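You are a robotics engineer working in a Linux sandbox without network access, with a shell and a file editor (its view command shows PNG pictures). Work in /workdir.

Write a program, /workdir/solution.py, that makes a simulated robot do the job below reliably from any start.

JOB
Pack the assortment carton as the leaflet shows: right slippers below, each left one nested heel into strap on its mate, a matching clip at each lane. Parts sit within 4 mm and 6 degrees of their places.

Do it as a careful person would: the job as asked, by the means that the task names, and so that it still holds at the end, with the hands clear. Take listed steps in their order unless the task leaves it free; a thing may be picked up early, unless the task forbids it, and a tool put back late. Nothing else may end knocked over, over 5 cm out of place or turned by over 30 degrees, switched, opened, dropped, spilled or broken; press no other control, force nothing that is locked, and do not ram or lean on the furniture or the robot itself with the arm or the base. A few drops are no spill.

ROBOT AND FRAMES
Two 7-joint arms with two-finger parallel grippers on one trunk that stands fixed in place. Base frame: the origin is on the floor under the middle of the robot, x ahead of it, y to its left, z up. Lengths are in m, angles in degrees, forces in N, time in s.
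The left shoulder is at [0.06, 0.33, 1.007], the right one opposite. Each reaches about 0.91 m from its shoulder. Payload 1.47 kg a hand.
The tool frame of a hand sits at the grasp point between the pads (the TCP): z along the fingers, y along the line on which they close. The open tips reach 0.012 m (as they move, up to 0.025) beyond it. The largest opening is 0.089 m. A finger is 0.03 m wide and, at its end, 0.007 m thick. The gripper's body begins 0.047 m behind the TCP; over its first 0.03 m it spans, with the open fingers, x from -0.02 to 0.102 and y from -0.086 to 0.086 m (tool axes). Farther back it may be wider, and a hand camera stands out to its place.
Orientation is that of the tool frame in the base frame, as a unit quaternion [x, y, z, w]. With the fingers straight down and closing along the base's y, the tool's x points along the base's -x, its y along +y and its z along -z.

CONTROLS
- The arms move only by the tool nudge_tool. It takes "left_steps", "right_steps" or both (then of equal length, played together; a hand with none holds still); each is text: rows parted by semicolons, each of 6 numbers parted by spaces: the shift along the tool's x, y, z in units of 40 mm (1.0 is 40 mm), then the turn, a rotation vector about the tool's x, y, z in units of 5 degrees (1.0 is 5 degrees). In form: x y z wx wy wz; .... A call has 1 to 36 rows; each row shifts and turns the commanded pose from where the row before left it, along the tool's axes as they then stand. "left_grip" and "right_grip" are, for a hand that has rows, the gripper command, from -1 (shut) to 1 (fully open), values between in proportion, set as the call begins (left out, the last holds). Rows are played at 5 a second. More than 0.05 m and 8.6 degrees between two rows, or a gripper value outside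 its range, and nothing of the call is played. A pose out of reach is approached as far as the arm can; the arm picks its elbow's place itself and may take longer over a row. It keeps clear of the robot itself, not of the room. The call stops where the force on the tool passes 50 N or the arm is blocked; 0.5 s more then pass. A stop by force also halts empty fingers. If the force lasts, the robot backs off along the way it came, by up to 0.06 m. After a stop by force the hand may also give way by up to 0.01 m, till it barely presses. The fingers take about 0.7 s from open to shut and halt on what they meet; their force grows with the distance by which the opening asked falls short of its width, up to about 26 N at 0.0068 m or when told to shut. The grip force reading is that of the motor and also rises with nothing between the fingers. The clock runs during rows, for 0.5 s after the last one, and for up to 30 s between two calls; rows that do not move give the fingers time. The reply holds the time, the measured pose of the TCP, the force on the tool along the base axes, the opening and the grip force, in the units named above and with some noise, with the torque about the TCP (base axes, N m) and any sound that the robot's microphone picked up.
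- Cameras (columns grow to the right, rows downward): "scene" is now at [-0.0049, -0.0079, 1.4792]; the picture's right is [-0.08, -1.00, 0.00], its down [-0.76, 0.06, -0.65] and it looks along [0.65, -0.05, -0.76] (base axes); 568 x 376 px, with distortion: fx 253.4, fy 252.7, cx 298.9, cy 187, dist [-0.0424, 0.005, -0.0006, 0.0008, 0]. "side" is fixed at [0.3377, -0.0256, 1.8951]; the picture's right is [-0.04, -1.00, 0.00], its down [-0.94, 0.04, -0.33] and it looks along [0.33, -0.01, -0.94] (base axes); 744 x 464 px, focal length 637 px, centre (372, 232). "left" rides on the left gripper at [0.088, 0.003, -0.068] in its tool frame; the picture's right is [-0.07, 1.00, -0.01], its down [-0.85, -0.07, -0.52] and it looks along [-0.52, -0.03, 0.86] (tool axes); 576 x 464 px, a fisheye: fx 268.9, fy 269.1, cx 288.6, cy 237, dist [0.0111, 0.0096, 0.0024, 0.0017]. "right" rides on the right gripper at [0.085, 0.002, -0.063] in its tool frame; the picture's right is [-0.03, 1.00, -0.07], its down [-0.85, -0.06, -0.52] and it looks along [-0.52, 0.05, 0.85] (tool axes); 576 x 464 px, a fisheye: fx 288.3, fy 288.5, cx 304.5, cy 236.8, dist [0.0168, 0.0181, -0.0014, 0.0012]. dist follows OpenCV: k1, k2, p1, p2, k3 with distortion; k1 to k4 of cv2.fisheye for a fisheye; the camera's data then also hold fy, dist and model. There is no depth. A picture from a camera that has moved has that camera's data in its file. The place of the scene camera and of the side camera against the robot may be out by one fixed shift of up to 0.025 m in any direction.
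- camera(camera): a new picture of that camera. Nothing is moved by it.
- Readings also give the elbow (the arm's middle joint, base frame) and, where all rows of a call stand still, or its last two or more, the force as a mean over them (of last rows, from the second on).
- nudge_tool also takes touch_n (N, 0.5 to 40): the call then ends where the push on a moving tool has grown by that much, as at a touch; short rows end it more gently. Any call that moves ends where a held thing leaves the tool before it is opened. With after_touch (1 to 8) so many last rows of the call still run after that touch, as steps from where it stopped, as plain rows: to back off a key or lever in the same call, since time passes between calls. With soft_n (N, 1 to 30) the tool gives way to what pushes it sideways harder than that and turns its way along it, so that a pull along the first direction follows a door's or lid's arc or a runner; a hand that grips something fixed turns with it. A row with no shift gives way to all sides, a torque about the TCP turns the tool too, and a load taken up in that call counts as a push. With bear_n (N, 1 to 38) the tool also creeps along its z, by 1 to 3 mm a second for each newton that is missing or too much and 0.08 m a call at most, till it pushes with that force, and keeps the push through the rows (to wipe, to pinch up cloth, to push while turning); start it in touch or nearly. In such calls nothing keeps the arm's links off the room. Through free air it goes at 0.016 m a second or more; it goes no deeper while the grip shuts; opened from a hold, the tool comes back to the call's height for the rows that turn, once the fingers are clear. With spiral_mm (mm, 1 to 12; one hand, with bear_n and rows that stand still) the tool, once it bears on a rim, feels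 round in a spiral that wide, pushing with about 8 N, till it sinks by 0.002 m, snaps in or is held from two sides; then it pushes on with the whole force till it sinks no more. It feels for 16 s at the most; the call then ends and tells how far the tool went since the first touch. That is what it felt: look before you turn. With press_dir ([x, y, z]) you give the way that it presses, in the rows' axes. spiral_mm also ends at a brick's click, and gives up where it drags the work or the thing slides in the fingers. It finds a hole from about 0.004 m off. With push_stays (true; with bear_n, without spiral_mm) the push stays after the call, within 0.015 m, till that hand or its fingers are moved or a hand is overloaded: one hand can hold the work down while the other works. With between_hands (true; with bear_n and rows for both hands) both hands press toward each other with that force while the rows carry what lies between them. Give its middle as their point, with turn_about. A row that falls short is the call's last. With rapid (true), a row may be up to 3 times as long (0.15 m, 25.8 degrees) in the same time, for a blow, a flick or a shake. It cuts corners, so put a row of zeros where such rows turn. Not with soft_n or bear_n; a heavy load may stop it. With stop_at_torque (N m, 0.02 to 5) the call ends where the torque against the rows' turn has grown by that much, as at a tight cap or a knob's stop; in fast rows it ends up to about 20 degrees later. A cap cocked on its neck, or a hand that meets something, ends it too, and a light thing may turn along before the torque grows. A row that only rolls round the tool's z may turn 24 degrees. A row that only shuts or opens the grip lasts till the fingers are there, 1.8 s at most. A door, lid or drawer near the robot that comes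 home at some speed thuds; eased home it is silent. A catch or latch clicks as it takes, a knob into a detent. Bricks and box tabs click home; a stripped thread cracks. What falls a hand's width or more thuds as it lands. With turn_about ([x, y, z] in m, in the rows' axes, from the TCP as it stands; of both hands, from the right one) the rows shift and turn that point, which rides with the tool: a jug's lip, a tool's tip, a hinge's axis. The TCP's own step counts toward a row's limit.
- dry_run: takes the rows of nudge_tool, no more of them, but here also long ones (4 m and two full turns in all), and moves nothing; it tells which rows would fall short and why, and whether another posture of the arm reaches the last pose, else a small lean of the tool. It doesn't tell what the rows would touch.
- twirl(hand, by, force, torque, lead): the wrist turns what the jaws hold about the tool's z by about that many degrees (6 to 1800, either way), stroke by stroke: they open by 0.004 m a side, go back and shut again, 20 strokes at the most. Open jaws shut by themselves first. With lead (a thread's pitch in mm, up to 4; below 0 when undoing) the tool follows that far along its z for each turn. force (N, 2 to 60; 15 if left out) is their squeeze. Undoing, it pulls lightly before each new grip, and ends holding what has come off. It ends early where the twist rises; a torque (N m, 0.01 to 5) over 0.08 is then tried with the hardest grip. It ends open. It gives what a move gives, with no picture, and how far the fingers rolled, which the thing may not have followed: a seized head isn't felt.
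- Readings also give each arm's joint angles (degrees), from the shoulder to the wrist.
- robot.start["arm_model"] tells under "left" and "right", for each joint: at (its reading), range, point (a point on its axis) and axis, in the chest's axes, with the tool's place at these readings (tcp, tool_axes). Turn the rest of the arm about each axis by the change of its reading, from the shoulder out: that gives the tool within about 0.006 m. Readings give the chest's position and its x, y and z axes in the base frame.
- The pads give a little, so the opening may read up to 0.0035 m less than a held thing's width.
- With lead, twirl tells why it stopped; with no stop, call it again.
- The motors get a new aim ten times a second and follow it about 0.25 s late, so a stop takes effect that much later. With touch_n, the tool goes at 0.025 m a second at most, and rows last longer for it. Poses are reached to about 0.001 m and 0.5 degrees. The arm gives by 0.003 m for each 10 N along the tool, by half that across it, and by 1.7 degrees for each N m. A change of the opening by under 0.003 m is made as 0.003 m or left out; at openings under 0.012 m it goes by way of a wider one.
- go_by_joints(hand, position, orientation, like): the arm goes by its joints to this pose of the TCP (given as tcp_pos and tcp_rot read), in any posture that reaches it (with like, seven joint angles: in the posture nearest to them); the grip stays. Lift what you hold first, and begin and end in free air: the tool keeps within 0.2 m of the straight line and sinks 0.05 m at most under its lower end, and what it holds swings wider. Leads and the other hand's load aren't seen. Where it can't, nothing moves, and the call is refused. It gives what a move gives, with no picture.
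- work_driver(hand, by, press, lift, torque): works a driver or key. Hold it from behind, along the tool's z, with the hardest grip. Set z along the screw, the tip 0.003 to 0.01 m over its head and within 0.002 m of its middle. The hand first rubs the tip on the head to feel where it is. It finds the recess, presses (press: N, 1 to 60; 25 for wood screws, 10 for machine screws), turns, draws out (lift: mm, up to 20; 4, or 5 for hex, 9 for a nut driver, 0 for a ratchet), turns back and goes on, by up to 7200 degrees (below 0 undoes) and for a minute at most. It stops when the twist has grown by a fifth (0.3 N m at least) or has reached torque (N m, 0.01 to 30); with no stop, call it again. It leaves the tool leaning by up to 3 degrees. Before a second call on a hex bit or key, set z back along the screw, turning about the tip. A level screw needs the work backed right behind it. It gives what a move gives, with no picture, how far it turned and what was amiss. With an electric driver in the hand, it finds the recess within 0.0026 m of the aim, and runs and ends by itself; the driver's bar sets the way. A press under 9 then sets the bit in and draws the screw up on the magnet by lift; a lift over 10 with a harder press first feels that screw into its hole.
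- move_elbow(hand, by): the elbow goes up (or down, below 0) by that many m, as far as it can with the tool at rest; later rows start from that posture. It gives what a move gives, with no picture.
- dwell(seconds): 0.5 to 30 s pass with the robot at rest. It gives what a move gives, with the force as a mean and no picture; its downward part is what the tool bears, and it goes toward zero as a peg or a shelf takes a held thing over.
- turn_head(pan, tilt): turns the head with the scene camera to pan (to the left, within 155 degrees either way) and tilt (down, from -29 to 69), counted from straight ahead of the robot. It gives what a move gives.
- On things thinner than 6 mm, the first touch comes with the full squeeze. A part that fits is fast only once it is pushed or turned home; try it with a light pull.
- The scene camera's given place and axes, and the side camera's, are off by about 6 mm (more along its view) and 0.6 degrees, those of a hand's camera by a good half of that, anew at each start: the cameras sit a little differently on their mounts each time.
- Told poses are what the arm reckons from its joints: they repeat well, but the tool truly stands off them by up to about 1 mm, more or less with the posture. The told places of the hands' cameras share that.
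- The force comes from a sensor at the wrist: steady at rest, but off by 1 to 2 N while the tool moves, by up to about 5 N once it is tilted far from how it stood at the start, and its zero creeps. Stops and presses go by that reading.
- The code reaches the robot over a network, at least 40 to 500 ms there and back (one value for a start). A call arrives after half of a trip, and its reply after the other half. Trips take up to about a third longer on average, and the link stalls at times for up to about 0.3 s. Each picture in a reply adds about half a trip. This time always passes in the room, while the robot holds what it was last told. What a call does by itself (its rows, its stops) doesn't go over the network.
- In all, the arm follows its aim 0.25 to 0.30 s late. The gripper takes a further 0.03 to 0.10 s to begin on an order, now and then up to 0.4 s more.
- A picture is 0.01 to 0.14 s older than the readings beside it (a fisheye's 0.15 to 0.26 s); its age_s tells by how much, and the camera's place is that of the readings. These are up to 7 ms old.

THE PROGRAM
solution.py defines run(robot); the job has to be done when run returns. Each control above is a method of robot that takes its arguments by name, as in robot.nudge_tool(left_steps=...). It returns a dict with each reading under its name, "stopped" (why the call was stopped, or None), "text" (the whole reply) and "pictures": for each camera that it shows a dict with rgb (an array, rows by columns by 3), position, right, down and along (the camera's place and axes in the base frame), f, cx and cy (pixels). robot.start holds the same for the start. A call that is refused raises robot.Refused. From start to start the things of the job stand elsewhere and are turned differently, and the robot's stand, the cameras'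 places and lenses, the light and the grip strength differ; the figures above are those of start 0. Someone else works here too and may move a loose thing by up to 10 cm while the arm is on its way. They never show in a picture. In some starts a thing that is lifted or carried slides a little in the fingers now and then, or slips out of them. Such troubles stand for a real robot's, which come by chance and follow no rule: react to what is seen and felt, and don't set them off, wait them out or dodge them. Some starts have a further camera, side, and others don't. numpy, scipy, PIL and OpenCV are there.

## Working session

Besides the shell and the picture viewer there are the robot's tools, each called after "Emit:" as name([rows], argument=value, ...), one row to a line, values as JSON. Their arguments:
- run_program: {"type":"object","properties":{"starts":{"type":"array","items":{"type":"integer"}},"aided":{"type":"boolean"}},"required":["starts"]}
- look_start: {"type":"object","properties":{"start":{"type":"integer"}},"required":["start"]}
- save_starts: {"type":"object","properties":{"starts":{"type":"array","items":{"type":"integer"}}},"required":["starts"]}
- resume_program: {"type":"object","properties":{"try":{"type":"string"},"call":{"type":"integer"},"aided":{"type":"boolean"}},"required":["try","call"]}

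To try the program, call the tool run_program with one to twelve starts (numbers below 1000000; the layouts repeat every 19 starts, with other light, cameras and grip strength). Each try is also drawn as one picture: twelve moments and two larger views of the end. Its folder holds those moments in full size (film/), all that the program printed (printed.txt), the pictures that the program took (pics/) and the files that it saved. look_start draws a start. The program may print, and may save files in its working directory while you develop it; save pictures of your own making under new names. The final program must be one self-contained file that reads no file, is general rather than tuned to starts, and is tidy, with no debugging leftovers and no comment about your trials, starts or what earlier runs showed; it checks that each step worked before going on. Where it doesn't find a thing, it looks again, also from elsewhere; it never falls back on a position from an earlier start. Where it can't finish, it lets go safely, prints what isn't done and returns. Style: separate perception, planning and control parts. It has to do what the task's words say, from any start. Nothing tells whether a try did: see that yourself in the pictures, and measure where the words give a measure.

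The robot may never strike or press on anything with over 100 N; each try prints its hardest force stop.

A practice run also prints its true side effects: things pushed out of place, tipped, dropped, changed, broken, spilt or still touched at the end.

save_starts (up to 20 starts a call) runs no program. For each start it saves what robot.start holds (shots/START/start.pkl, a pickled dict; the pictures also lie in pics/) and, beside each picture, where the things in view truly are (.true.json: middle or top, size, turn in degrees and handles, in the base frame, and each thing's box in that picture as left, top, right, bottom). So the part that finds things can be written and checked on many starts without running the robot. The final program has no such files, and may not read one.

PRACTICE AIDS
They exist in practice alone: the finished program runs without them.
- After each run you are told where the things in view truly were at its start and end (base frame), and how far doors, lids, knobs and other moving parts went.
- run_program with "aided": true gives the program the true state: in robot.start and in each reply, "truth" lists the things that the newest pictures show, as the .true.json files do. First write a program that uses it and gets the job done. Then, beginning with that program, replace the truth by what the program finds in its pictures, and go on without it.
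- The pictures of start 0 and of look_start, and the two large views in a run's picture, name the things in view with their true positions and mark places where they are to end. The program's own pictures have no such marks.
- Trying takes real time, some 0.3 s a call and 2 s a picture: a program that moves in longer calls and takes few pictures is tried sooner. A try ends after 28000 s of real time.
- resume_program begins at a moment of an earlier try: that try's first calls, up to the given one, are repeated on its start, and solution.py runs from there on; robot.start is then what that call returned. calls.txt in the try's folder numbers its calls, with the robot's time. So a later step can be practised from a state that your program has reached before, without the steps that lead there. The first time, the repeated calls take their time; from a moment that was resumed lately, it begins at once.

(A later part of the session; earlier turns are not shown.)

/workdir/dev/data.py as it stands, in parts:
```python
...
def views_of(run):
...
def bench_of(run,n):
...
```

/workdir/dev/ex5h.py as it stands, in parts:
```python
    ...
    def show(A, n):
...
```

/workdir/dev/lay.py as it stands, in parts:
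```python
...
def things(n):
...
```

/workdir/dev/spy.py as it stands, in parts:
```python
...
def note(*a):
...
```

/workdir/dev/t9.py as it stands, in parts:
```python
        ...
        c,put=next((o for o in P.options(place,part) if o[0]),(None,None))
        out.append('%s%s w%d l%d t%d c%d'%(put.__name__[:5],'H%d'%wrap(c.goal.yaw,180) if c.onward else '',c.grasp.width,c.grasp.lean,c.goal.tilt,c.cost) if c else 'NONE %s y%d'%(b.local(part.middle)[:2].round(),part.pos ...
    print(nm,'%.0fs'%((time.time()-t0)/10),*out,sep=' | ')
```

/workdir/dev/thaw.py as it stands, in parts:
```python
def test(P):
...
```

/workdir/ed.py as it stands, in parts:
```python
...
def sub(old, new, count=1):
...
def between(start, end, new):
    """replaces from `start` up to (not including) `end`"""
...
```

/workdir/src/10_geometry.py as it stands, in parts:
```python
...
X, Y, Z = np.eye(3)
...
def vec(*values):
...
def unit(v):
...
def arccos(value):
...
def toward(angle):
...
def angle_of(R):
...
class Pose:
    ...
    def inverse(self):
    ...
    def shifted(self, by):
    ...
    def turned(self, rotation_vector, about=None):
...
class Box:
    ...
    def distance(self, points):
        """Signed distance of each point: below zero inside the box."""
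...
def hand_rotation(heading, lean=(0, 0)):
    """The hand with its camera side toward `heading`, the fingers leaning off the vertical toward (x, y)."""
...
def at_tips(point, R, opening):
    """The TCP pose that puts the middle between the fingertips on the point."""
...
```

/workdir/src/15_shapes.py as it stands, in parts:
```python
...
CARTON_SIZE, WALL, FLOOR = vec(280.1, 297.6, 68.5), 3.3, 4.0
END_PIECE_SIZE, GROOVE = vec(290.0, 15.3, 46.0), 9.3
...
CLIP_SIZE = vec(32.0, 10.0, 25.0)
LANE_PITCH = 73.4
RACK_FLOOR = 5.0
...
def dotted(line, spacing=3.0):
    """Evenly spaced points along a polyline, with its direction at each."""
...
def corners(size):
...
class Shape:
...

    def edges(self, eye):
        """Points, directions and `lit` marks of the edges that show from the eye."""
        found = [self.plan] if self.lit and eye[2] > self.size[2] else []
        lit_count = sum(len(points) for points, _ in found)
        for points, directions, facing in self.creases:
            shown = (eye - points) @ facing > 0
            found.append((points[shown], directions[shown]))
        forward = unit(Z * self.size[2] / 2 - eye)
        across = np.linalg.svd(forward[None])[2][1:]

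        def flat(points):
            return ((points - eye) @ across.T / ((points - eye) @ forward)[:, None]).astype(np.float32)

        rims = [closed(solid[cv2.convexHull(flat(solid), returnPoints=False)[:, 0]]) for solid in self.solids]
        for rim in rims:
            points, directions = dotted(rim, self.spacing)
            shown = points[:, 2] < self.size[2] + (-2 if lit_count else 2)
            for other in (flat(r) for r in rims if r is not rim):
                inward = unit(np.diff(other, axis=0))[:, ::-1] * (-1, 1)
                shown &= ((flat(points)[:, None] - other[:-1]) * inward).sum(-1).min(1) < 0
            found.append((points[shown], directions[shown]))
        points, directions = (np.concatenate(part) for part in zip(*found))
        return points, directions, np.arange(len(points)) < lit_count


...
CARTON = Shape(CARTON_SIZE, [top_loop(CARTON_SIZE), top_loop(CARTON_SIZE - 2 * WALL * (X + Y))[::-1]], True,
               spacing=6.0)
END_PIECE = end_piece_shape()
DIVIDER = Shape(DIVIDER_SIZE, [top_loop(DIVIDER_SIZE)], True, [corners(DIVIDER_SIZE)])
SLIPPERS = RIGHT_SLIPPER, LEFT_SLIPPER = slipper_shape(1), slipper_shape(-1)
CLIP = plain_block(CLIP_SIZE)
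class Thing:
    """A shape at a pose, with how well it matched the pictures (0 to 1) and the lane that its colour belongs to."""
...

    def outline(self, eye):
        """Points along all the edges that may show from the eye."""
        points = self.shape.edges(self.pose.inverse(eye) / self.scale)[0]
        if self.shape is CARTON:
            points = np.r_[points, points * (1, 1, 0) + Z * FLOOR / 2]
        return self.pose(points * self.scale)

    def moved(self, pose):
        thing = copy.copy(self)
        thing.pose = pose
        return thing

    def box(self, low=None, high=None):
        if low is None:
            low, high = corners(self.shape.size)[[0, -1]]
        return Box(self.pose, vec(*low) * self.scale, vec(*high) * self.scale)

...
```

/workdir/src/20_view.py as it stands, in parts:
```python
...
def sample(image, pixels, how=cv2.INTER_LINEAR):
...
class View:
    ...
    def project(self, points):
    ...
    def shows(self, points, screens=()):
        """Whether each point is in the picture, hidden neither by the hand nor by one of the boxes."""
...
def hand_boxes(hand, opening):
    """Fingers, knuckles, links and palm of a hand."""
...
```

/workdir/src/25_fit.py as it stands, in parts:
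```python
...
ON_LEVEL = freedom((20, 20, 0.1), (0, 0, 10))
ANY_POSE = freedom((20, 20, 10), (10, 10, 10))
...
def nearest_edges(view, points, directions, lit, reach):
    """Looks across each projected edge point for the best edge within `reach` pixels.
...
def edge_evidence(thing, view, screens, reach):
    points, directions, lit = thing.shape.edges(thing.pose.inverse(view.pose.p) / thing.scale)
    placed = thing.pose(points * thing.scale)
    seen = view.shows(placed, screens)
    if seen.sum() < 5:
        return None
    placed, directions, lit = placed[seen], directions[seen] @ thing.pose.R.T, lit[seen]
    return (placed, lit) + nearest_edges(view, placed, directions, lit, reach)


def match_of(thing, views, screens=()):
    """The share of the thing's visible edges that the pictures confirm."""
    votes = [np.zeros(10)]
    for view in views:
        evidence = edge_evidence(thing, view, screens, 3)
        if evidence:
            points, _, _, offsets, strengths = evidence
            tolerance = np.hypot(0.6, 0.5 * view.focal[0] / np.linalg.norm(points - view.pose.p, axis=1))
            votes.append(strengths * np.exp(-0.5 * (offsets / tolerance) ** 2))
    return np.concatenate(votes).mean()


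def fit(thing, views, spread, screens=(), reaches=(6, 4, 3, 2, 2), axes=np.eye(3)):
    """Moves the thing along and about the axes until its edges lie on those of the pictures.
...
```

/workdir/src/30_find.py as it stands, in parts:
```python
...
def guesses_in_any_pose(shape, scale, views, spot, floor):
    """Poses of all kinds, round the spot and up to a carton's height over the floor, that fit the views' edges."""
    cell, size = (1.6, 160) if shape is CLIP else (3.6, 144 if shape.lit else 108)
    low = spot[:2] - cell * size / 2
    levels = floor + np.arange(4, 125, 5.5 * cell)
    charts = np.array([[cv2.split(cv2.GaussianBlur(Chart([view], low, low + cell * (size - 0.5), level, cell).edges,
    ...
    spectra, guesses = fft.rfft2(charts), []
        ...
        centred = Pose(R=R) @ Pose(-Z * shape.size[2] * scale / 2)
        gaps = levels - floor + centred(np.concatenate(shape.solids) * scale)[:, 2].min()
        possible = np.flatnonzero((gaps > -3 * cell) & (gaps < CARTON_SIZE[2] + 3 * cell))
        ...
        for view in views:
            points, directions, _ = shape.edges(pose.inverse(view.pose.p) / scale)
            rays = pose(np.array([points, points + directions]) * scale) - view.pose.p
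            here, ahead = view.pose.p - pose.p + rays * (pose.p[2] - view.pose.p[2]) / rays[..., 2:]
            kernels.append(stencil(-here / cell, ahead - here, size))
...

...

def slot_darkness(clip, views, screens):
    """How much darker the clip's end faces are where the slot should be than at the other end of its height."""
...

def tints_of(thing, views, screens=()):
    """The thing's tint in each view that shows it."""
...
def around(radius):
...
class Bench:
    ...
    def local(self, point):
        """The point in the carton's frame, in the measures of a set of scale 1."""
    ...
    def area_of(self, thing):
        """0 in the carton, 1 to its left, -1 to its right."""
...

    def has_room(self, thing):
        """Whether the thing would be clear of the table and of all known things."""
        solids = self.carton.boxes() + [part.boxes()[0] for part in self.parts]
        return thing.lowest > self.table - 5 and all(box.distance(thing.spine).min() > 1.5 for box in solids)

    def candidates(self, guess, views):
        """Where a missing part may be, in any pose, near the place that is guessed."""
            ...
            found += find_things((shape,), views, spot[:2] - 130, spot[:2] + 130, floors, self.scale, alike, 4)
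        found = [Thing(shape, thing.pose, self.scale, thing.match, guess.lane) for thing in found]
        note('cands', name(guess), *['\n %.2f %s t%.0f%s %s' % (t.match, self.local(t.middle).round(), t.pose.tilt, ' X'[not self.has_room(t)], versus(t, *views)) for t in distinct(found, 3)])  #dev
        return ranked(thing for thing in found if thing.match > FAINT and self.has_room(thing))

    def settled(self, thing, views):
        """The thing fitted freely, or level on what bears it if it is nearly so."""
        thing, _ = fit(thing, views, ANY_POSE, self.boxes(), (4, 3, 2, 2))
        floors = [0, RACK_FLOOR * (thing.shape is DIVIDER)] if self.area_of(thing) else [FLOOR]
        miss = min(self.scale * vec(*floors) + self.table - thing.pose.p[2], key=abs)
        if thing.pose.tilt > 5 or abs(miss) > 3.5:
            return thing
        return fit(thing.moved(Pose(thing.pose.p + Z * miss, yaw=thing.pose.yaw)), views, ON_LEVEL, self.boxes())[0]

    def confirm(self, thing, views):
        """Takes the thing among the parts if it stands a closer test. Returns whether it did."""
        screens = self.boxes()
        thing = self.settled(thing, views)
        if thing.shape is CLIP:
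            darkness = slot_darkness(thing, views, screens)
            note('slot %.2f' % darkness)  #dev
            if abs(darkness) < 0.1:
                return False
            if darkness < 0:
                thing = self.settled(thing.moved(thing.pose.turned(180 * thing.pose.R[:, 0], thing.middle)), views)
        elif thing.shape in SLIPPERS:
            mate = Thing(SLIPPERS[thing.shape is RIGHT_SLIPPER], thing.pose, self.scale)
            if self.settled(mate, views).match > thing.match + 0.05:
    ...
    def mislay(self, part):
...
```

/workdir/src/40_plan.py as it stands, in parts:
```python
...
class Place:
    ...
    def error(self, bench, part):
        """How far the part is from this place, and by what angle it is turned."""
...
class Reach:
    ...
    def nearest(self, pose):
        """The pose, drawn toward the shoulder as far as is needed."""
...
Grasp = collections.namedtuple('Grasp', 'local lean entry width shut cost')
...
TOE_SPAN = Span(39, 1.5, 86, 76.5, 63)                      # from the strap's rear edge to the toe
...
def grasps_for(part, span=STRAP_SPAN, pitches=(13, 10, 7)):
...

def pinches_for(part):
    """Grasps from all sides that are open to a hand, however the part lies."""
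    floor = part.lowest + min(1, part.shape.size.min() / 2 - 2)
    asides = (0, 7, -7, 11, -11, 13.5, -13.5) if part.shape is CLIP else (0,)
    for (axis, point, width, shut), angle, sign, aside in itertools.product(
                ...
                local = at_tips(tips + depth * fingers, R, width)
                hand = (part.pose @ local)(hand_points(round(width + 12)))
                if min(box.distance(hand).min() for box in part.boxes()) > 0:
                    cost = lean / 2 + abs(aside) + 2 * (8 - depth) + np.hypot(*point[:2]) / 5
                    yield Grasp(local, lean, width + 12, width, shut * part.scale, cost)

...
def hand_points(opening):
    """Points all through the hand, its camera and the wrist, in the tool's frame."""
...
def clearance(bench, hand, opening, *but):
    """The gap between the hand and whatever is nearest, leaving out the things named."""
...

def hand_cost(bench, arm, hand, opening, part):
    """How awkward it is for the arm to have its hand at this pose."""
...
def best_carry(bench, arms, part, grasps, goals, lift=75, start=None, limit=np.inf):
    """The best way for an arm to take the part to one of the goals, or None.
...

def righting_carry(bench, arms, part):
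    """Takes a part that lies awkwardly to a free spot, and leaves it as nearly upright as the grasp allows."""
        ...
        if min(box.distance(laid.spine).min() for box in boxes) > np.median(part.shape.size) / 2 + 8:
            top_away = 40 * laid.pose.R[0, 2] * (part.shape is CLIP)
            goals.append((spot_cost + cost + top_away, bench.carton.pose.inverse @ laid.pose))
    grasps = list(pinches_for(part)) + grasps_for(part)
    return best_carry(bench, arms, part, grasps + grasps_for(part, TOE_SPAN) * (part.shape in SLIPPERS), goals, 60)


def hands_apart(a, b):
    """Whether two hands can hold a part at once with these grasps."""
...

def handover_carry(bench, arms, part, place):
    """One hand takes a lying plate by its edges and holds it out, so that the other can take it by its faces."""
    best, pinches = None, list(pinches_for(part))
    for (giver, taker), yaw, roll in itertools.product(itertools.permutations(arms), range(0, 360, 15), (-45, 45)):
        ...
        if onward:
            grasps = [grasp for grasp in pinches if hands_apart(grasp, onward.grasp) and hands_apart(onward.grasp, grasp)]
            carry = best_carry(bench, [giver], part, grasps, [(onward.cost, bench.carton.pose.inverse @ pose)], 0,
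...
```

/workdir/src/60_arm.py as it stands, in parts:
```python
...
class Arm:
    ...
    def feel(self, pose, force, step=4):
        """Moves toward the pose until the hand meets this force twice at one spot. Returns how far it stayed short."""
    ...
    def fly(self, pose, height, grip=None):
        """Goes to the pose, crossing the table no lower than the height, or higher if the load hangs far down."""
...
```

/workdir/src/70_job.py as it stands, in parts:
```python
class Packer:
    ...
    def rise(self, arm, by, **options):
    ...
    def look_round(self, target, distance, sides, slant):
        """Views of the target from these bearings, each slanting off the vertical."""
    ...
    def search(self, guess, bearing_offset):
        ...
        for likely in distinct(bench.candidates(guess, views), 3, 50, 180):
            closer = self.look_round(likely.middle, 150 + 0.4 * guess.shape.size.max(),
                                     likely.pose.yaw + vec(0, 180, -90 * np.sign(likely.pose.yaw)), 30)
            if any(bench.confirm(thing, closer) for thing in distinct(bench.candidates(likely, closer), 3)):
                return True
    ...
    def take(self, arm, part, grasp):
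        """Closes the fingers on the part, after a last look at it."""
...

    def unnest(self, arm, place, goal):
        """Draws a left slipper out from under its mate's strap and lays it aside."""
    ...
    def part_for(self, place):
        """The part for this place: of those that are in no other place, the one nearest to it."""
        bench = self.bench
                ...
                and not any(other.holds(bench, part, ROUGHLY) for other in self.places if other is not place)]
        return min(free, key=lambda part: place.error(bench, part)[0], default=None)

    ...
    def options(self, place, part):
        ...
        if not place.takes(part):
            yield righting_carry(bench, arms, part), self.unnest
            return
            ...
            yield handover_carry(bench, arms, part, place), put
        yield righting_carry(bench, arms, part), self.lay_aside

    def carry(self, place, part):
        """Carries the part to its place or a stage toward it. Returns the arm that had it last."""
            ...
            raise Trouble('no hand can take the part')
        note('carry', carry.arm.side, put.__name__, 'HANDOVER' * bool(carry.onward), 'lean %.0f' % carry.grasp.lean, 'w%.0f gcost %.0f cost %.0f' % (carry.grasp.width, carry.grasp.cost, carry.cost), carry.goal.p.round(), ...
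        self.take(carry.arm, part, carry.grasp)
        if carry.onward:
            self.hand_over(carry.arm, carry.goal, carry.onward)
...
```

View /workdir/v/a.png

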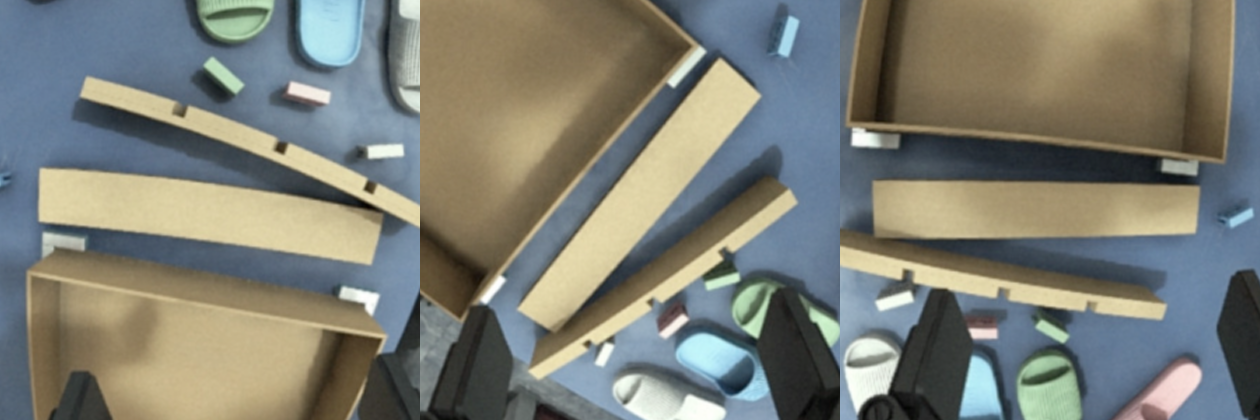

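```bash
cd /workdir && python - <<'E'
import sys; sys.path.insert(0,'/workdir')
from ed import *
sub('''    def edges(self, eye):
        """Points, directions and `lit` marks of the edges that show from the eye."""
''','''    def block_edges(self, eye):
        """The edges of a block that has fallen over: those of all its faces that show."""
        middle, found = Z * self.size[2] / 2, []
        for a, b in itertools.combinations(corners(self.size), 2):
            if (a == b).sum() == 2 and np.any((a == b) & ((eye - a) * (a - middle) > 0)):
                found.append(dotted((a, b), self.spacing))
        points, directions = (np.concatenate(part) for part in zip(*found))
        return points, directions, np.zeros(len(points), bool)

    def edges(self, eye):
        """Points, directions and `lit` marks of the edges that show from the eye."""
''')
between("    def outline(self, eye):","    def moved(",'''    def edges(self, eye):
        fallen = self.shape not in SLIPPERS and self.pose.tilt > 15
        edges = self.shape.block_edges if fallen else self.shape.edges
        points, directions, lit = edges(self.pose.inverse(eye) / self.scale)
        return self.pose(points * self.scale), directions @ self.pose.R.T, lit

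    def outline(self, eye):
        """Points along all the edges that may show from the eye."""
        points = self.edges(eye)[0]
        return np.r_[points, points - Z * (CARTON_SIZE[2] - FLOOR / 2) * self.scale] if self.shape is CARTON else points

''')
between("    points, directions, lit = thing.shape.edges(thing.pose.inverse","def match_of",'''    points, directions, lit = thing.edges(view.pose.p)
    seen = view.shows(points, screens)
    if seen.sum() < 5:
        return None
    return (points[seen], lit[seen]) + nearest_edges(view, points[seen], directions[seen], lit[seen], reach)


''')
sub('''            points, directions, _ = shape.edges(pose.inverse(view.pose.p) / scale)
            rays = pose(np.array([points, points + directions]) * scale) - view.pose.p
''','''            points, directions, _ = Thing(shape, pose, scale).edges(view.pose.p)
            rays = np.array([points, points + directions]) - view.pose.p
''')
sub("gaps = levels - floor + centred(np.concatenate(shape.solids) * scale)[:, 2].min()","gaps = levels - floor + Thing(shape, centred, scale).lowest")
between("def slot_darkness(","def tints_of",'''def slot_evidence(thing, views, screens):
    """Above zero if a clip's slot or an end piece's grooves show dark where they should, below zero if it is rolled
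    over."""
    votes, weights = [0.0], [0.05]
    for view, side in itertools.product(views, (-1, 1)):
        if thing.shape is CLIP:
            face, beside, probes = X, 15 * Z, [(side * CLIP_SIZE[0] / 2, 0, z + 2.5) for z in range(6)]
        else:
            face, beside = Y, 12 * X
            probes = [(k * LANE_PITCH, side * END_PIECE_SIZE[1] / 2, z) for k in (-1, 0, 1) for z in range(8, 40, 5)]
        points = thing.pose(np.array([probes, probes + beside]) * thing.scale)
        shown, facing = view.shows(points, screens).all(0), side * face @ unit(thing.pose.inverse(view.pose.p))
        if facing > 0.3 and shown.sum() > 3:
            slot, plain = np.log(sample(view.image, view.project(points[:, shown])).mean((1, 2)) + 4)
            votes.append(plain - slot if thing.shape is CLIP else side * (slot + 0.12 - plain))
            weights.append(facing)
    note('  votes', *['%.2f' % v for v in votes[1:]])  #dev
    return np.average(votes, weights=weights)


''')
between("    def has_room(self","    def candidates",'''    def has_room(self, thing):
        """Whether the thing would be above the table and clear of all known things."""
        spine, solids = thing.spine, self.carton.boxes() + [part.boxes()[0] for part in self.parts]
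        return spine[:, 2].min() > self.table - 5 and all(box.distance(spine).min() > 1 for box in solids)

''')
sub('''        found = [Thing(shape, thing.pose, self.scale, thing.match, guess.lane) for thing in found]
''','''        for thing in found:
            thing.lane = guess.lane
            if shape is END_PIECE and thing.pose.tilt > 15 and thing.pose.R[:, 0] @ guess.pose.R[:, 0] < 0:
                thing.pose = thing.rolled_over(Y).pose  # it looks alike end for end, but a fall doesn't turn it so
            if shape is DIVIDER and thing.pose.tilt > 90:
                thing.pose = thing.rolled_over(X).pose
''')
sub('''    def box(self, low=None''','''    def rolled_over(self, axis):
        return self.moved(self.pose.turned(self.pose.R @ axis * 180, self.middle))

    def box(self, low=None''')
between("    def settled(self","        elif thing.shape in SLIPPERS:\n            mate",'''    def settled(self, thing, views):
        """The thing fitted freely, or flat on what bears it if it is nearly so."""
        thing, _ = fit(thing, views, ANY_POSE, self.boxes(), (4, 3, 2, 2))
        up = max(thing.pose.R.T[2:] if thing.shape in SLIPPERS else np.r_[thing.pose.R.T, -thing.pose.R.T], key=Z.dot)
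        level = thing.moved(thing.pose.turned(np.degrees(np.cross(up, Z)), thing.middle))
        floors = [0, RACK_FLOOR * (thing.shape is DIVIDER)] if self.area_of(thing) else [FLOOR]
        miss = min(self.scale * vec(*floors) + self.table - level.lowest, key=abs)
        if arccos(up[2]) > 5 or abs(miss) > 3.5:
            return thing
        return fit(level.moved(level.pose.shifted(Z * miss)), views, ON_LEVEL, self.boxes())[0]

    def confirm(self, thing, views):
        """Takes the thing among the parts if it stands a closer test. Returns whether it did."""
        screens = self.boxes()
        thing = self.settled(thing, views)
        if thing.shape is CLIP or thing.shape is END_PIECE and thing.pose.tilt > 15:
            evidence = slot_evidence(thing, views, screens)
            if thing.shape is CLIP and abs(evidence) < 0.1:
                return False
            if evidence < 0:
                thing = self.settled(thing.rolled_over(X), views)
''')
# planning
sub('''def pinches_for(part):
    """Grasps from all sides that are open to a hand, however the part lies."""
''','''def pinches_for(part):
    """Grasps from all sides that are open to a hand, however the part lies."""
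    play = 12 if part.shape in SLIPPERS else 8
''')
sub("hand_points(round(width + 12))","hand_points(round(width + play))")
sub("Grasp(local, lean, width + 12, width","Grasp(local, lean, width + play, width")
sub('''def hand_cost(bench''','''def clear_grasps(bench, part, grasps, least_gap=0):
    return [grasp for grasp in grasps if clearance(bench, part.pose @ grasp.local, grasp.entry, part) > least_gap]


def hand_cost(bench''')
sub("def righting_carry(bench, arms, part):","def righting_carry(bench, arms, part, least_gap):")
sub('''    grasps = list(pinches_for(part)) + grasps_for(part)
    return best_carry(bench, arms, part, grasps + grasps_for(part, TOE_SPAN) * (part.shape in SLIPPERS), goals, 60)
''','''    grasps = [*pinches_for(part), *grasps_for(part), *grasps_for(part, TOE_SPAN) * (part.shape in SLIPPERS)]
    return best_carry(bench, arms, part, clear_grasps(bench, part, grasps, least_gap), goals, 60)


def presses_for(part):
    """Ways to set the shut fingers on top of the part."""
    for point, by in itertools.product(part.spine[::15], around(8)):
        plumb = point + by + np.outer(np.arange(40, -1, -1), Z)
        top = plumb[np.argmin(np.maximum(0, np.min([box.distance(plumb) for box in part.boxes()], axis=0)))]
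        for heading, lean in itertools.product(range(-120, 121, 30), (0, 20, 40)):
            R = hand_rotation(heading, (lean, 0))
            hand = at_tips(top + Z * (abs(R[2, :2]) @ (15, 7) + 1), R, 0)
            yield Grasp(part.pose.inverse @ hand, lean, 0, 0, 0, lean + np.linalg.norm(point + by - part.middle))


def raking_carry(bench, arms, part):
    """Shut fingers press on a part that is hemmed in or far off, and draw it to where a hand can take it."""
    boxes, pinches, goals = bench.boxes(part) + bench.fixtures, list(pinches_for(part)), []

    def gaps(shift):
        return np.minimum([box.distance(part.spine + shift).min() for box in boxes], np.median(part.shape.size) / 2)
    for length, way in itertools.product((15, 30, 50), range(0, 360, 30)):
        shift = length * toward(way)
        borne = not bench.area_of(part) or np.linalg.norm(bench.spots - part.middle - shift, axis=1).min() < 100
        if borne and all(np.all(gaps(share * shift) > gaps(0) - 2) for share in (0.25, 0.5, 0.75, 1)):
            pose = part.pose.shifted(shift)
            costs = sorted(min(300, *(hand_cost(bench, arm, pose @ grasp.local, grasp.entry, part) for arm in arms))
                           for grasp in pinches)
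            cost = np.mean(costs[:8] + [300]) + abs(bench.local(pose.p)[0] + 20) / 2 + length / 5
            goals.append((cost, bench.carton.pose.inverse @ pose))
    return best_carry(bench, arms, part, list(presses_for(part)), goals, 0)
''')
sub("best, pinches = None, list(pinches_for(part))","best, pinches = None, clear_grasps(bench, part, pinches_for(part))")
between("def hands_apart(","def handover_carry",'''def hands_apart(*grasps):
    """Whether two hands can hold a part at once with these grasps."""
    return all(box.distance(a.local(hand_points(round(a.entry)))).min() > 18
               for a, b in itertools.permutations(grasps) for box in hand_boxes(b.local, b.entry))


''')
sub("if hands_apart(grasp, onward.grasp) and hands_apart(onward.grasp, grasp)]","if hands_apart(grasp, onward.grasp)]")
sub("yield righting_carry(bench, arms, part), self.unnest","yield righting_carry(bench, arms, part, -3), self.unnest")
sub("        yield righting_carry(bench, arms, part), self.lay_aside\n",'''        yield righting_carry(bench, arms, part, 0), self.lay_aside
        yield raking_carry(bench, arms, part), None
        yield righting_carry(bench, arms, part, -3), self.lay_aside
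''')
sub("put.__name__, 'HANDOVER'","put.__name__ if put else 'rake', 'HANDOVER'")
sub('''        self.take(carry.arm, part, carry.grasp)
        if carry.onward:''','''        if not put:
            self.rake(carry.arm, part, carry.grasp, carry.goal)
            return carry.arm
        self.take(carry.arm, part, carry.grasp)
        if carry.onward:''')
sub('''    def unnest(self''','''    def rake(self, arm, part, press, goal):
        """Draws the part along under the shut fingers. As it may lag behind, it has to be found anew."""
        hand, way = part.pose @ press.local, (self.bench.carton.pose @ goal).p - part.pose.p
        self.fly(arm, arm.reach.nearest(hand.shifted(Z * 70)), 0)
        if arm.feel(hand.shifted(-Z * 12), 4) < 20:
            arm.feel(arm.pose.shifted(way - Z), 15)
        self.rise(arm, 70)
        self.bench.mislay(part)

    def unnest(self''')
sub('''"""The part for this place: of those that are in no other place, the one nearest to it."""''','''"""The part for this place: the nearest that is in no other place. One that lies fallen on the table waits."""''')
sub('''        return min(free, key=lambda part: place.error(bench, part)[0], default=None)''','''        return min(free, default=None,
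                   key=lambda part: (part.pose.tilt > 15 and bench.area_of(part) != 0, place.error(bench, part)[0]))''')
E
./build dev dev/sab.py; sed -i "s/put.__name__\[:5\]/put.__name__[:5] if put else 'rake%s'%((b.carton.pose@c.goal).p-part.pose.p)[:2].round()/" dev/t9.py
export OMP_NUM_THREADS=1; python dev/t9.py 1 piece div clipend & python dev/t9.py 1 down clipup; python - <<'E'
import sys; sys.path.insert(0,'/workdir/dev')
from data import *
V=views_of('026_start115'); b=bench_of('026_start115',71); vs=[V[k] for k in sorted(V)[-3:]]; g=b.missing[0]; g.pose.p[2]=b.table+43; t0=time.time()
C=b.candidates(g,vs); print(time.time()-t0); print(b.confirm(C[0],vs), g.pose.R[:,0], b.parts[-1].pose.R[:,0])
E
wait
```

```text
2235 solution.py
down | 4s | lay_a w55 l56 t40 c121 | lay_a w56 l56 t40 c118 | lay_a w58 l42 t59 c145 | lay_a w61 l3 t162 c311 | lay_a w55 l56 t40 c121 | lay_a w57 l56 t40 c115 | lay_a w55 l42 t59 c171 | lay_a w57 l42 t59 c157 | lay_a w60 l42 t59 c164 | lay_a w57 l42 t59 c207
clipup | 4s | lay_a w31 l30 t90 c270 | lay_a w33 l30 t90 c178 | lay_a w32 l30 t90 c200 | lay_a w31 l0 t180 c300 | lay_a w32 l29 t90 c188 | lay_a w9 l0 t180 c302 | lay_a w32 l0 t180 c303 | lay_a w31 l30 t90 c209 | lay_a w33 l0 t180 c302 | lay_a w33 l29 t90 c200
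0|0 cands piece
   0.70 [14. -203. 7.] t89 T[-0.6 0.6 0.9] y-0.1 t90
   0.39 [16. -241. -5.] t18X T[-0.6 30.3 23. ] y-0.1 t90
   0.36 [2. -209. 45.] t161 T[11.2 -15.7 33.4] y-0.2 t90
14.57745099067688
0|0 votes 0.12 0.12 0.16
0|0 confirm piece 0.72 [14. -203. 8.] [0. 1. 0.] y-2 T[-0.8 0.2 1.1] y-0.1 t90 None
True [ 1.  -0.2  0. ] [ 1. -0.  0.]
piece | 6s | rake[-13.   8.] w0 l0 t90 c201 | put_eH0 w47 l0 t45 c47 | put_eH45 w47 l30 t45 c108 | rake[-26.  15.] w0 l20 t90 c234 | rake[ 26. -15.] w0 l20 t90 c263 | put_eH45 w44 l0 t45 c79 | put_eH15 w46 l14 t45 c78 | rake[-26. -15.] w0 l20 t90 c108 | rake[-25. -43.] w0 l20 t90 c368 | rake[-50.   0.] w0 l20 t90 c181
div | 3s | put_dH-45 w59 l0 t45 c70 | put_dH-45 w57 l0 t45 c67 | put_dH-45 w57 l0 t45 c54 | put_dH-45 w56 l0 t45 c77 | rake[-15. -26.] w0 l20 t90 c327 | lay_a w56 l0 t90 c246 | lay_a w56 l0 t90 c246 | put_dH-45 w55 l0 t45 c66 | put_dH-45 w56 l0 t45 c71 | put_dH-45 w56 l0 t45 c61
clipend | 3s | put_c w10 l50 t0 c66 | put_c w9 l50 t0 c69 | lay_a w25 l30 t90 c179 | lay_a w10 l0 t90 c270 | lay_a w9 l29 t0 c51 | lay_a w24 l29 t90 c199 | rake[-43. -25.] w0 l20 t90 c107 | put_c w9 l50 t0 c66 | put_c w9 l50 t0 c67 | lay_a w25 l14 t90 c268
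```

```bash
cd /workdir && python - <<'E'
import sys; sys.path.insert(0,'/workdir')
from ed import *
sub('''            top_away = 40 * laid.pose.R[0, 2] * (part.shape is CLIP)
            goals.append((spot_cost + cost + top_away, bench.carton.pose.inverse @ laid.pose))''','''            top_away = 40 * laid.pose.R[0, 2] * (part.shape is CLIP)
            unchanged = max(0, 90 - angle_of(laid.pose.R.T @ part.pose.R)) * (cost >= 150)
            goals.append((spot_cost + cost + top_away + unchanged, bench.carton.pose.inverse @ laid.pose))''')
sub('''            closer = self.look_round(likely.middle, 150 + 0.4 * guess.shape.size.max(),
                                     likely.pose.yaw + vec(0, 180, -90 * np.sign(likely.pose.yaw)), 30)
''','''            sides = likely.pose.yaw + vec(0, 90, 180, 270)
            closer = self.look_round(likely.middle, 150 + 0.3 * guess.shape.size.max(), sides, 30)
''')
E
./build dev dev/sab.py
```

```text
2236 solution.py
```

Emit:
run_program(starts=[112,113,114,115], aided=true)

```text
start 112: the program ran to its end; ended at 1455 s after 433 calls; force stops 1, the hardest at 55 N; side effects: none; picture: runs/027_start112/film.png
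truly, at the start (base frame, m): slotted end piece middle [0.683, -0.299, 0.758], turned -5.0 degrees; slotted end piece middle [0.682, -0.341, 0.758], turned -2.0 degrees; card divider middle [0.711, 0.133, 0.768], turned 167.0 degrees; card divider middle [0.705, 0.108, 0.768], turned 167.0 degrees; card divider middle [0.699, 0.082, 0.768], turned 167.0 degrees; small pink right-foot slipper middle [0.625, -0.525, 0.758], turned 162.0 degrees; small pink left-foot slipper middle [0.842, 0.273, 0.758], turned 6.0 degrees; pink size clip middle [0.572, -0.397, 0.747], turned 175.0 degrees; small green right-foot slipper middle [0.93, 0.251, 0.758], turned 14.0 degrees; small green left-foot slipper middle [0.524, -0.501, 0.758], turned 7.0 degrees; green size clip middle [0.676, -0.407, 0.747], turned 159.0 degrees; small blue right-foot slipper middle [0.608, 0.266, 0.758], turned -5.0 degrees; small blue left-foot slipper middle [0.713, -0.555, 0.758], turned -178.0 degrees; blue size clip middle [0.631, -0.383, 0.747], turned 171.0 degrees; small white right-foot slipper middle [0.886, -0.467, 0.758], turned -27.0 degrees; small white left-foot slipper middle [0.729, 0.257, 0.758], turned 14.0 degrees
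truly, at the end (base frame, m): slotted end piece middle [0.729, -0.111, 0.807], turned 108.0 degrees; slotted end piece middle [0.729, -0.111, 0.762], turned -98.0 degrees; card divider middle [0.711, 0.133, 0.768], turned 167.0 degrees; card divider middle [0.705, 0.108, 0.768], turned 167.0 degrees; card divider middle [0.699, 0.082, 0.768], turned 167.0 degrees; small pink right-foot slipper middle [0.625, -0.525, 0.758], turned 162.0 degrees; small pink left-foot slipper middle [0.842, 0.273, 0.758], turned 6.0 degrees; pink size clip middle [0.572, -0.397, 0.747], turned 175.0 degrees; small green right-foot slipper middle [0.93, 0.251, 0.758], turned 14.0 degrees; small green left-foot slipper middle [0.524, -0.501, 0.758], turned 7.0 degrees; green size clip middle [0.676, -0.407, 0.747], turned 159.0 degrees; small blue right-foot slipper middle [0.608, 0.266, 0.758], turned -5.0 degrees; small blue left-foot slipper middle [0.713, -0.555, 0.758], turned -178.0 degrees; blue size clip middle [0.631, -0.383, 0.747], turned 171.0 degrees; small white right-foot slipper middle [0.886, -0.467, 0.758], turned -27.0 degrees; small white left-foot slipper middle [0.729, 0.257, 0.758], turned 14.0 degrees
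Stopped: the far end piece could not be brought into its place.
Not in place: far end piece, near end piece, right divider, middle divider, left divider, right slipper of lane 1, right slipper of lane 2, right slipper of lane 3, right slipper of lane 4, left slipper of lane 1, left slipper of lane 2, left slipper of lane 3, left slipper of lane 4, clip of lane 1, clip of lane 2, clip of lane 3, clip of lane 4.

start 113: the program ran to its end; ended at 5102 s after 1495 calls; force stops 0; side effects: lane blue clip on the floor; picture: runs/027_start113/film.png
truly, at the start (base frame, m): slotted end piece middle [0.721, -0.26, 0.758], turned -2.0 degrees; slotted end piece middle [0.647, -0.308, 0.758], turned -6.0 degrees; card divider middle [0.72, 0.181, 0.769], turned 169.0 degrees; card divider middle [0.715, 0.155, 0.769], turned 169.0 degrees; card divider middle [0.71, 0.129, 0.769], turned 169.0 degrees; small pink right-foot slipper middle [0.705, -0.496, 0.758], turned -176.0 degrees; small pink left-foot slipper middle [0.621, -0.444, 0.758], turned 174.0 degrees; pink size clip middle [0.534, -0.227, 0.748], turned -179.0 degrees; small green right-foot slipper middle [0.579, 0.302, 0.758], turned 9.0 degrees; small green left-foot slipper middle [0.786, 0.289, 0.758], turned 155.0 degrees; green size clip middle [0.73, -0.366, 0.748], turned -9.0 degrees; small blue right-foot slipper middle [0.52, -0.498, 0.758], turned 10.0 degrees; small blue left-foot slipper middle [0.667, 0.304, 0.758], turned 168.0 degrees; blue size clip middle [0.562, -0.337, 0.748], turned 158.0 degrees; small white right-foot slipper middle [0.917, -0.412, 0.758], turned -46.0 degrees; small white left-foot slipper middle [0.92, 0.292, 0.758], turned -6.0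 degrees
truly, at the end (base frame, m): slotted end piece middle [0.815, -0.081, 0.762], turned -95.0 degrees; slotted end piece middle [0.557, -0.057, 0.762], turned 85.0 degrees; card divider middle [0.693, 0.004, 0.768], turned 175.0 degrees; card divider middle [0.687, -0.069, 0.768], turned 175.0 degrees; card divider middle [0.68, -0.142, 0.768], turned 175.0 degrees; small pink right-foot slipper middle [0.727, 0.039, 0.762], turned -92.0 degrees; small pink left-foot slipper middle [0.666, 0.046, 0.779], turned 84.0 degrees; pink size clip middle [0.558, 0.056, 0.8], turned -95.0 degrees; small green right-foot slipper middle [0.722, -0.035, 0.762], turned -92.0 degrees; small green left-foot slipper middle [0.658, -0.028, 0.779], turned 84.0 degrees; green size clip middle [0.551, -0.02, 0.8], turned 85.0 degrees; small blue right-foot slipper middle [0.714, -0.108, 0.762], turned -93.0 degrees; small blue left-foot slipper middle [0.653, -0.101, 0.779], turned 84.0 degrees; blue size clip middle [0.445, -0.426, 0.0], turned 102.0 degrees; small white right-foot slipper middle [0.706, -0.181, 0.762], turned -95.0 degrees; small white left-foot slipper middle [0.643, -0.176, 0.779], turned 85.0 degrees
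Stopped: the clip of lane 3 could not be brought into its place.
Not in place: clip of lane 3, clip of lane 4.

start 114: the program ran to its end; ended at 1886 s after 589 calls; force stops 0; side effects: none; picture: runs/027_start114/film.png
truly, at the start (base frame, m): slotted end piece middle [0.682, -0.245, 0.759], turned -1.0 degrees; slotted end piece middle [0.679, -0.291, 0.759], turned 3.0 degrees; card divider middle [0.717, 0.208, 0.77], turned 170.0 degrees; card divider middle [0.712, 0.182, 0.77], turned 170.0 degrees; card divider middle [0.707, 0.156, 0.77], turned 170.0 degrees; small pink right-foot slipper middle [0.841, 0.352, 0.759], turned 7.0 degrees; small pink left-foot slipper middle [0.743, 0.322, 0.759], turned 169.0 degrees; pink size clip middle [0.712, -0.343, 0.749], turned 15.0 degrees; small green right-foot slipper middle [0.831, -0.468, 0.759], turned 14.0 degrees; small green left-foot slipper middle [0.665, 0.34, 0.759], turned -1.0 degrees; green size clip middle [0.519, -0.34, 0.749], turned -4.0 degrees; small blue right-foot slipper middle [0.723, -0.505, 0.759], turned 178.0 degrees; small blue left-foot slipper middle [0.567, 0.353, 0.759], turned -17.0 degrees; blue size clip middle [0.767, -0.336, 0.749], turned 2.0 degrees; small white right-foot slipper middle [0.633, -0.444, 0.759], turned -12.0 degrees; small white left-foot slipper middle [0.538, -0.449, 0.759], turned -23.0 degrees
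truly, at the end (base frame, m): slotted end piece middle [0.707, 0.283, 0.84], turned -1.0 degrees; slotted end piece middle [0.702, 0.039, 0.765], turned 179.0 degrees; card divider middle [0.715, 0.241, 0.772], turned -175.0 degrees; card divider middle [0.623, 0.153, 0.825], turned -99.0 degrees; card divider middle [0.778, 0.158, 0.808], turned -91.0 degrees; small pink right-foot slipper middle [0.841, 0.352, 0.759], turned 7.0 degrees; small pink left-foot slipper middle [0.743, 0.324, 0.759], turned 169.0 degrees; pink size clip middle [0.712, -0.343, 0.749], turned 15.0 degrees; small green right-foot slipper middle [0.831, -0.468, 0.759], turned 14.0 degrees; small green left-foot slipper middle [0.665, 0.34, 0.759], turned -1.0 degrees; green size clip middle [0.519, -0.34, 0.749], turned -4.0 degrees; small blue right-foot slipper middle [0.723, -0.505, 0.759], turned 178.0 degrees; small blue left-foot slipper middle [0.567, 0.353, 0.759], turned -17.0 degrees; blue size clip middle [0.767, -0.336, 0.749], turned 2.0 degrees; small white right-foot slipper middle [0.633, -0.444, 0.759], turned -12.0 degrees; small white left-foot slipper middle [0.538, -0.449, 0.759], turned -23.0 degrees
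Stopped: the middle divider could not be brought into its place.
Not in place: middle divider, left divider, right slipper of lane 1, right slipper of lane 2, right slipper of lane 3, right slipper of lane 4, left slipper of lane 1, left slipper of lane 2, left slipper of lane 3, left slipper of lane 4, clip of lane 1, clip of lane 2, clip of lane 3, clip of lane 4.

start 115: the program ran to its end; ended at 1176 s after 401 calls; force stops 0; side effects: none; picture: runs/027_start115/film.png
truly, at the start (base frame, m): slotted end piece middle [0.679, -0.256, 0.758], turned -7.0 degrees; slotted end piece middle [0.637, -0.324, 0.758], turned -14.0 degrees; card divider middle [0.747, 0.161, 0.769], turned 173.0 degrees; card divider middle [0.744, 0.135, 0.769], turned 173.0 degrees; card divider middle [0.741, 0.109, 0.769], turned 173.0 degrees; small pink right-foot slipper middle [0.795, -0.506, 0.758], turned 138.0 degrees; small pink left-foot slipper middle [0.773, 0.315, 0.758], turned 174.0 degrees; pink size clip middle [0.616, -0.371, 0.748], turned 175.0 degrees; small green right-foot slipper middle [0.873, 0.26, 0.758], turned -45.0 degrees; small green left-foot slipper middle [0.682, -0.48, 0.758], turned 8.0 degrees; green size clip middle [0.679, -0.375, 0.748], turned 143.0 degrees; small blue right-foot slipper middle [0.693, 0.35, 0.758], turned 6.0 degrees; small blue left-foot slipper middle [0.603, -0.472, 0.758], turned -178.0 degrees; blue size clip middle [0.871, -0.282, 0.748], turned 20.0 degrees; small white right-foot slipper middle [0.592, 0.278, 0.758], turned 175.0 degrees; small white left-foot slipper middle [0.521, -0.452, 0.758], turned 6.0 degrees
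truly, at the end (base frame, m): slotted end piece middle [0.809, -0.08, 0.762], turned -95.0 degrees; slotted end piece middle [0.556, -0.057, 0.762], turned 85.0 degrees; card divider middle [0.69, 0.003, 0.768], turned 175.0 degrees; card divider middle [0.683, -0.069, 0.768], turned 175.0 degrees; card divider middle [0.744, 0.11, 0.749], turned 177.0 degrees; small pink right-foot slipper middle [0.795, -0.506, 0.758], turned 138.0 degrees; small pink left-foot slipper middle [0.773, 0.315, 0.758], turned 174.0 degrees; pink size clip middle [0.616, -0.371, 0.748], turned 175.0 degrees; small green right-foot slipper middle [0.873, 0.26, 0.758], turned -45.0 degrees; small green left-foot slipper middle [0.682, -0.48, 0.758], turned 8.0 degrees; green size clip middle [0.679, -0.375, 0.748], turned 143.0 degrees; small blue right-foot slipper middle [0.693, 0.35, 0.758], turned 6.0 degrees; small blue left-foot slipper middle [0.603, -0.472, 0.758], turned -178.0 degrees; blue size clip middle [0.871, -0.282, 0.748], turned 20.0 degrees; small white right-foot slipper middle [0.592, 0.278, 0.758], turned 175.0 degrees; small white left-foot slipper middle [0.521, -0.452, 0.758], turned 6.0 degrees
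Stopped: the right divider could not be brought into its place.
Not in place: right divider, right slipper of lane 1, right slipper of lane 2, right slipper of lane 3, right slipper of lane 4, left slipper of lane 1, left slipper of lane 2, left slipper of lane 3, left slipper of lane 4, clip of lane 1, clip of lane 2, clip of lane 3, clip of lane 4.
```

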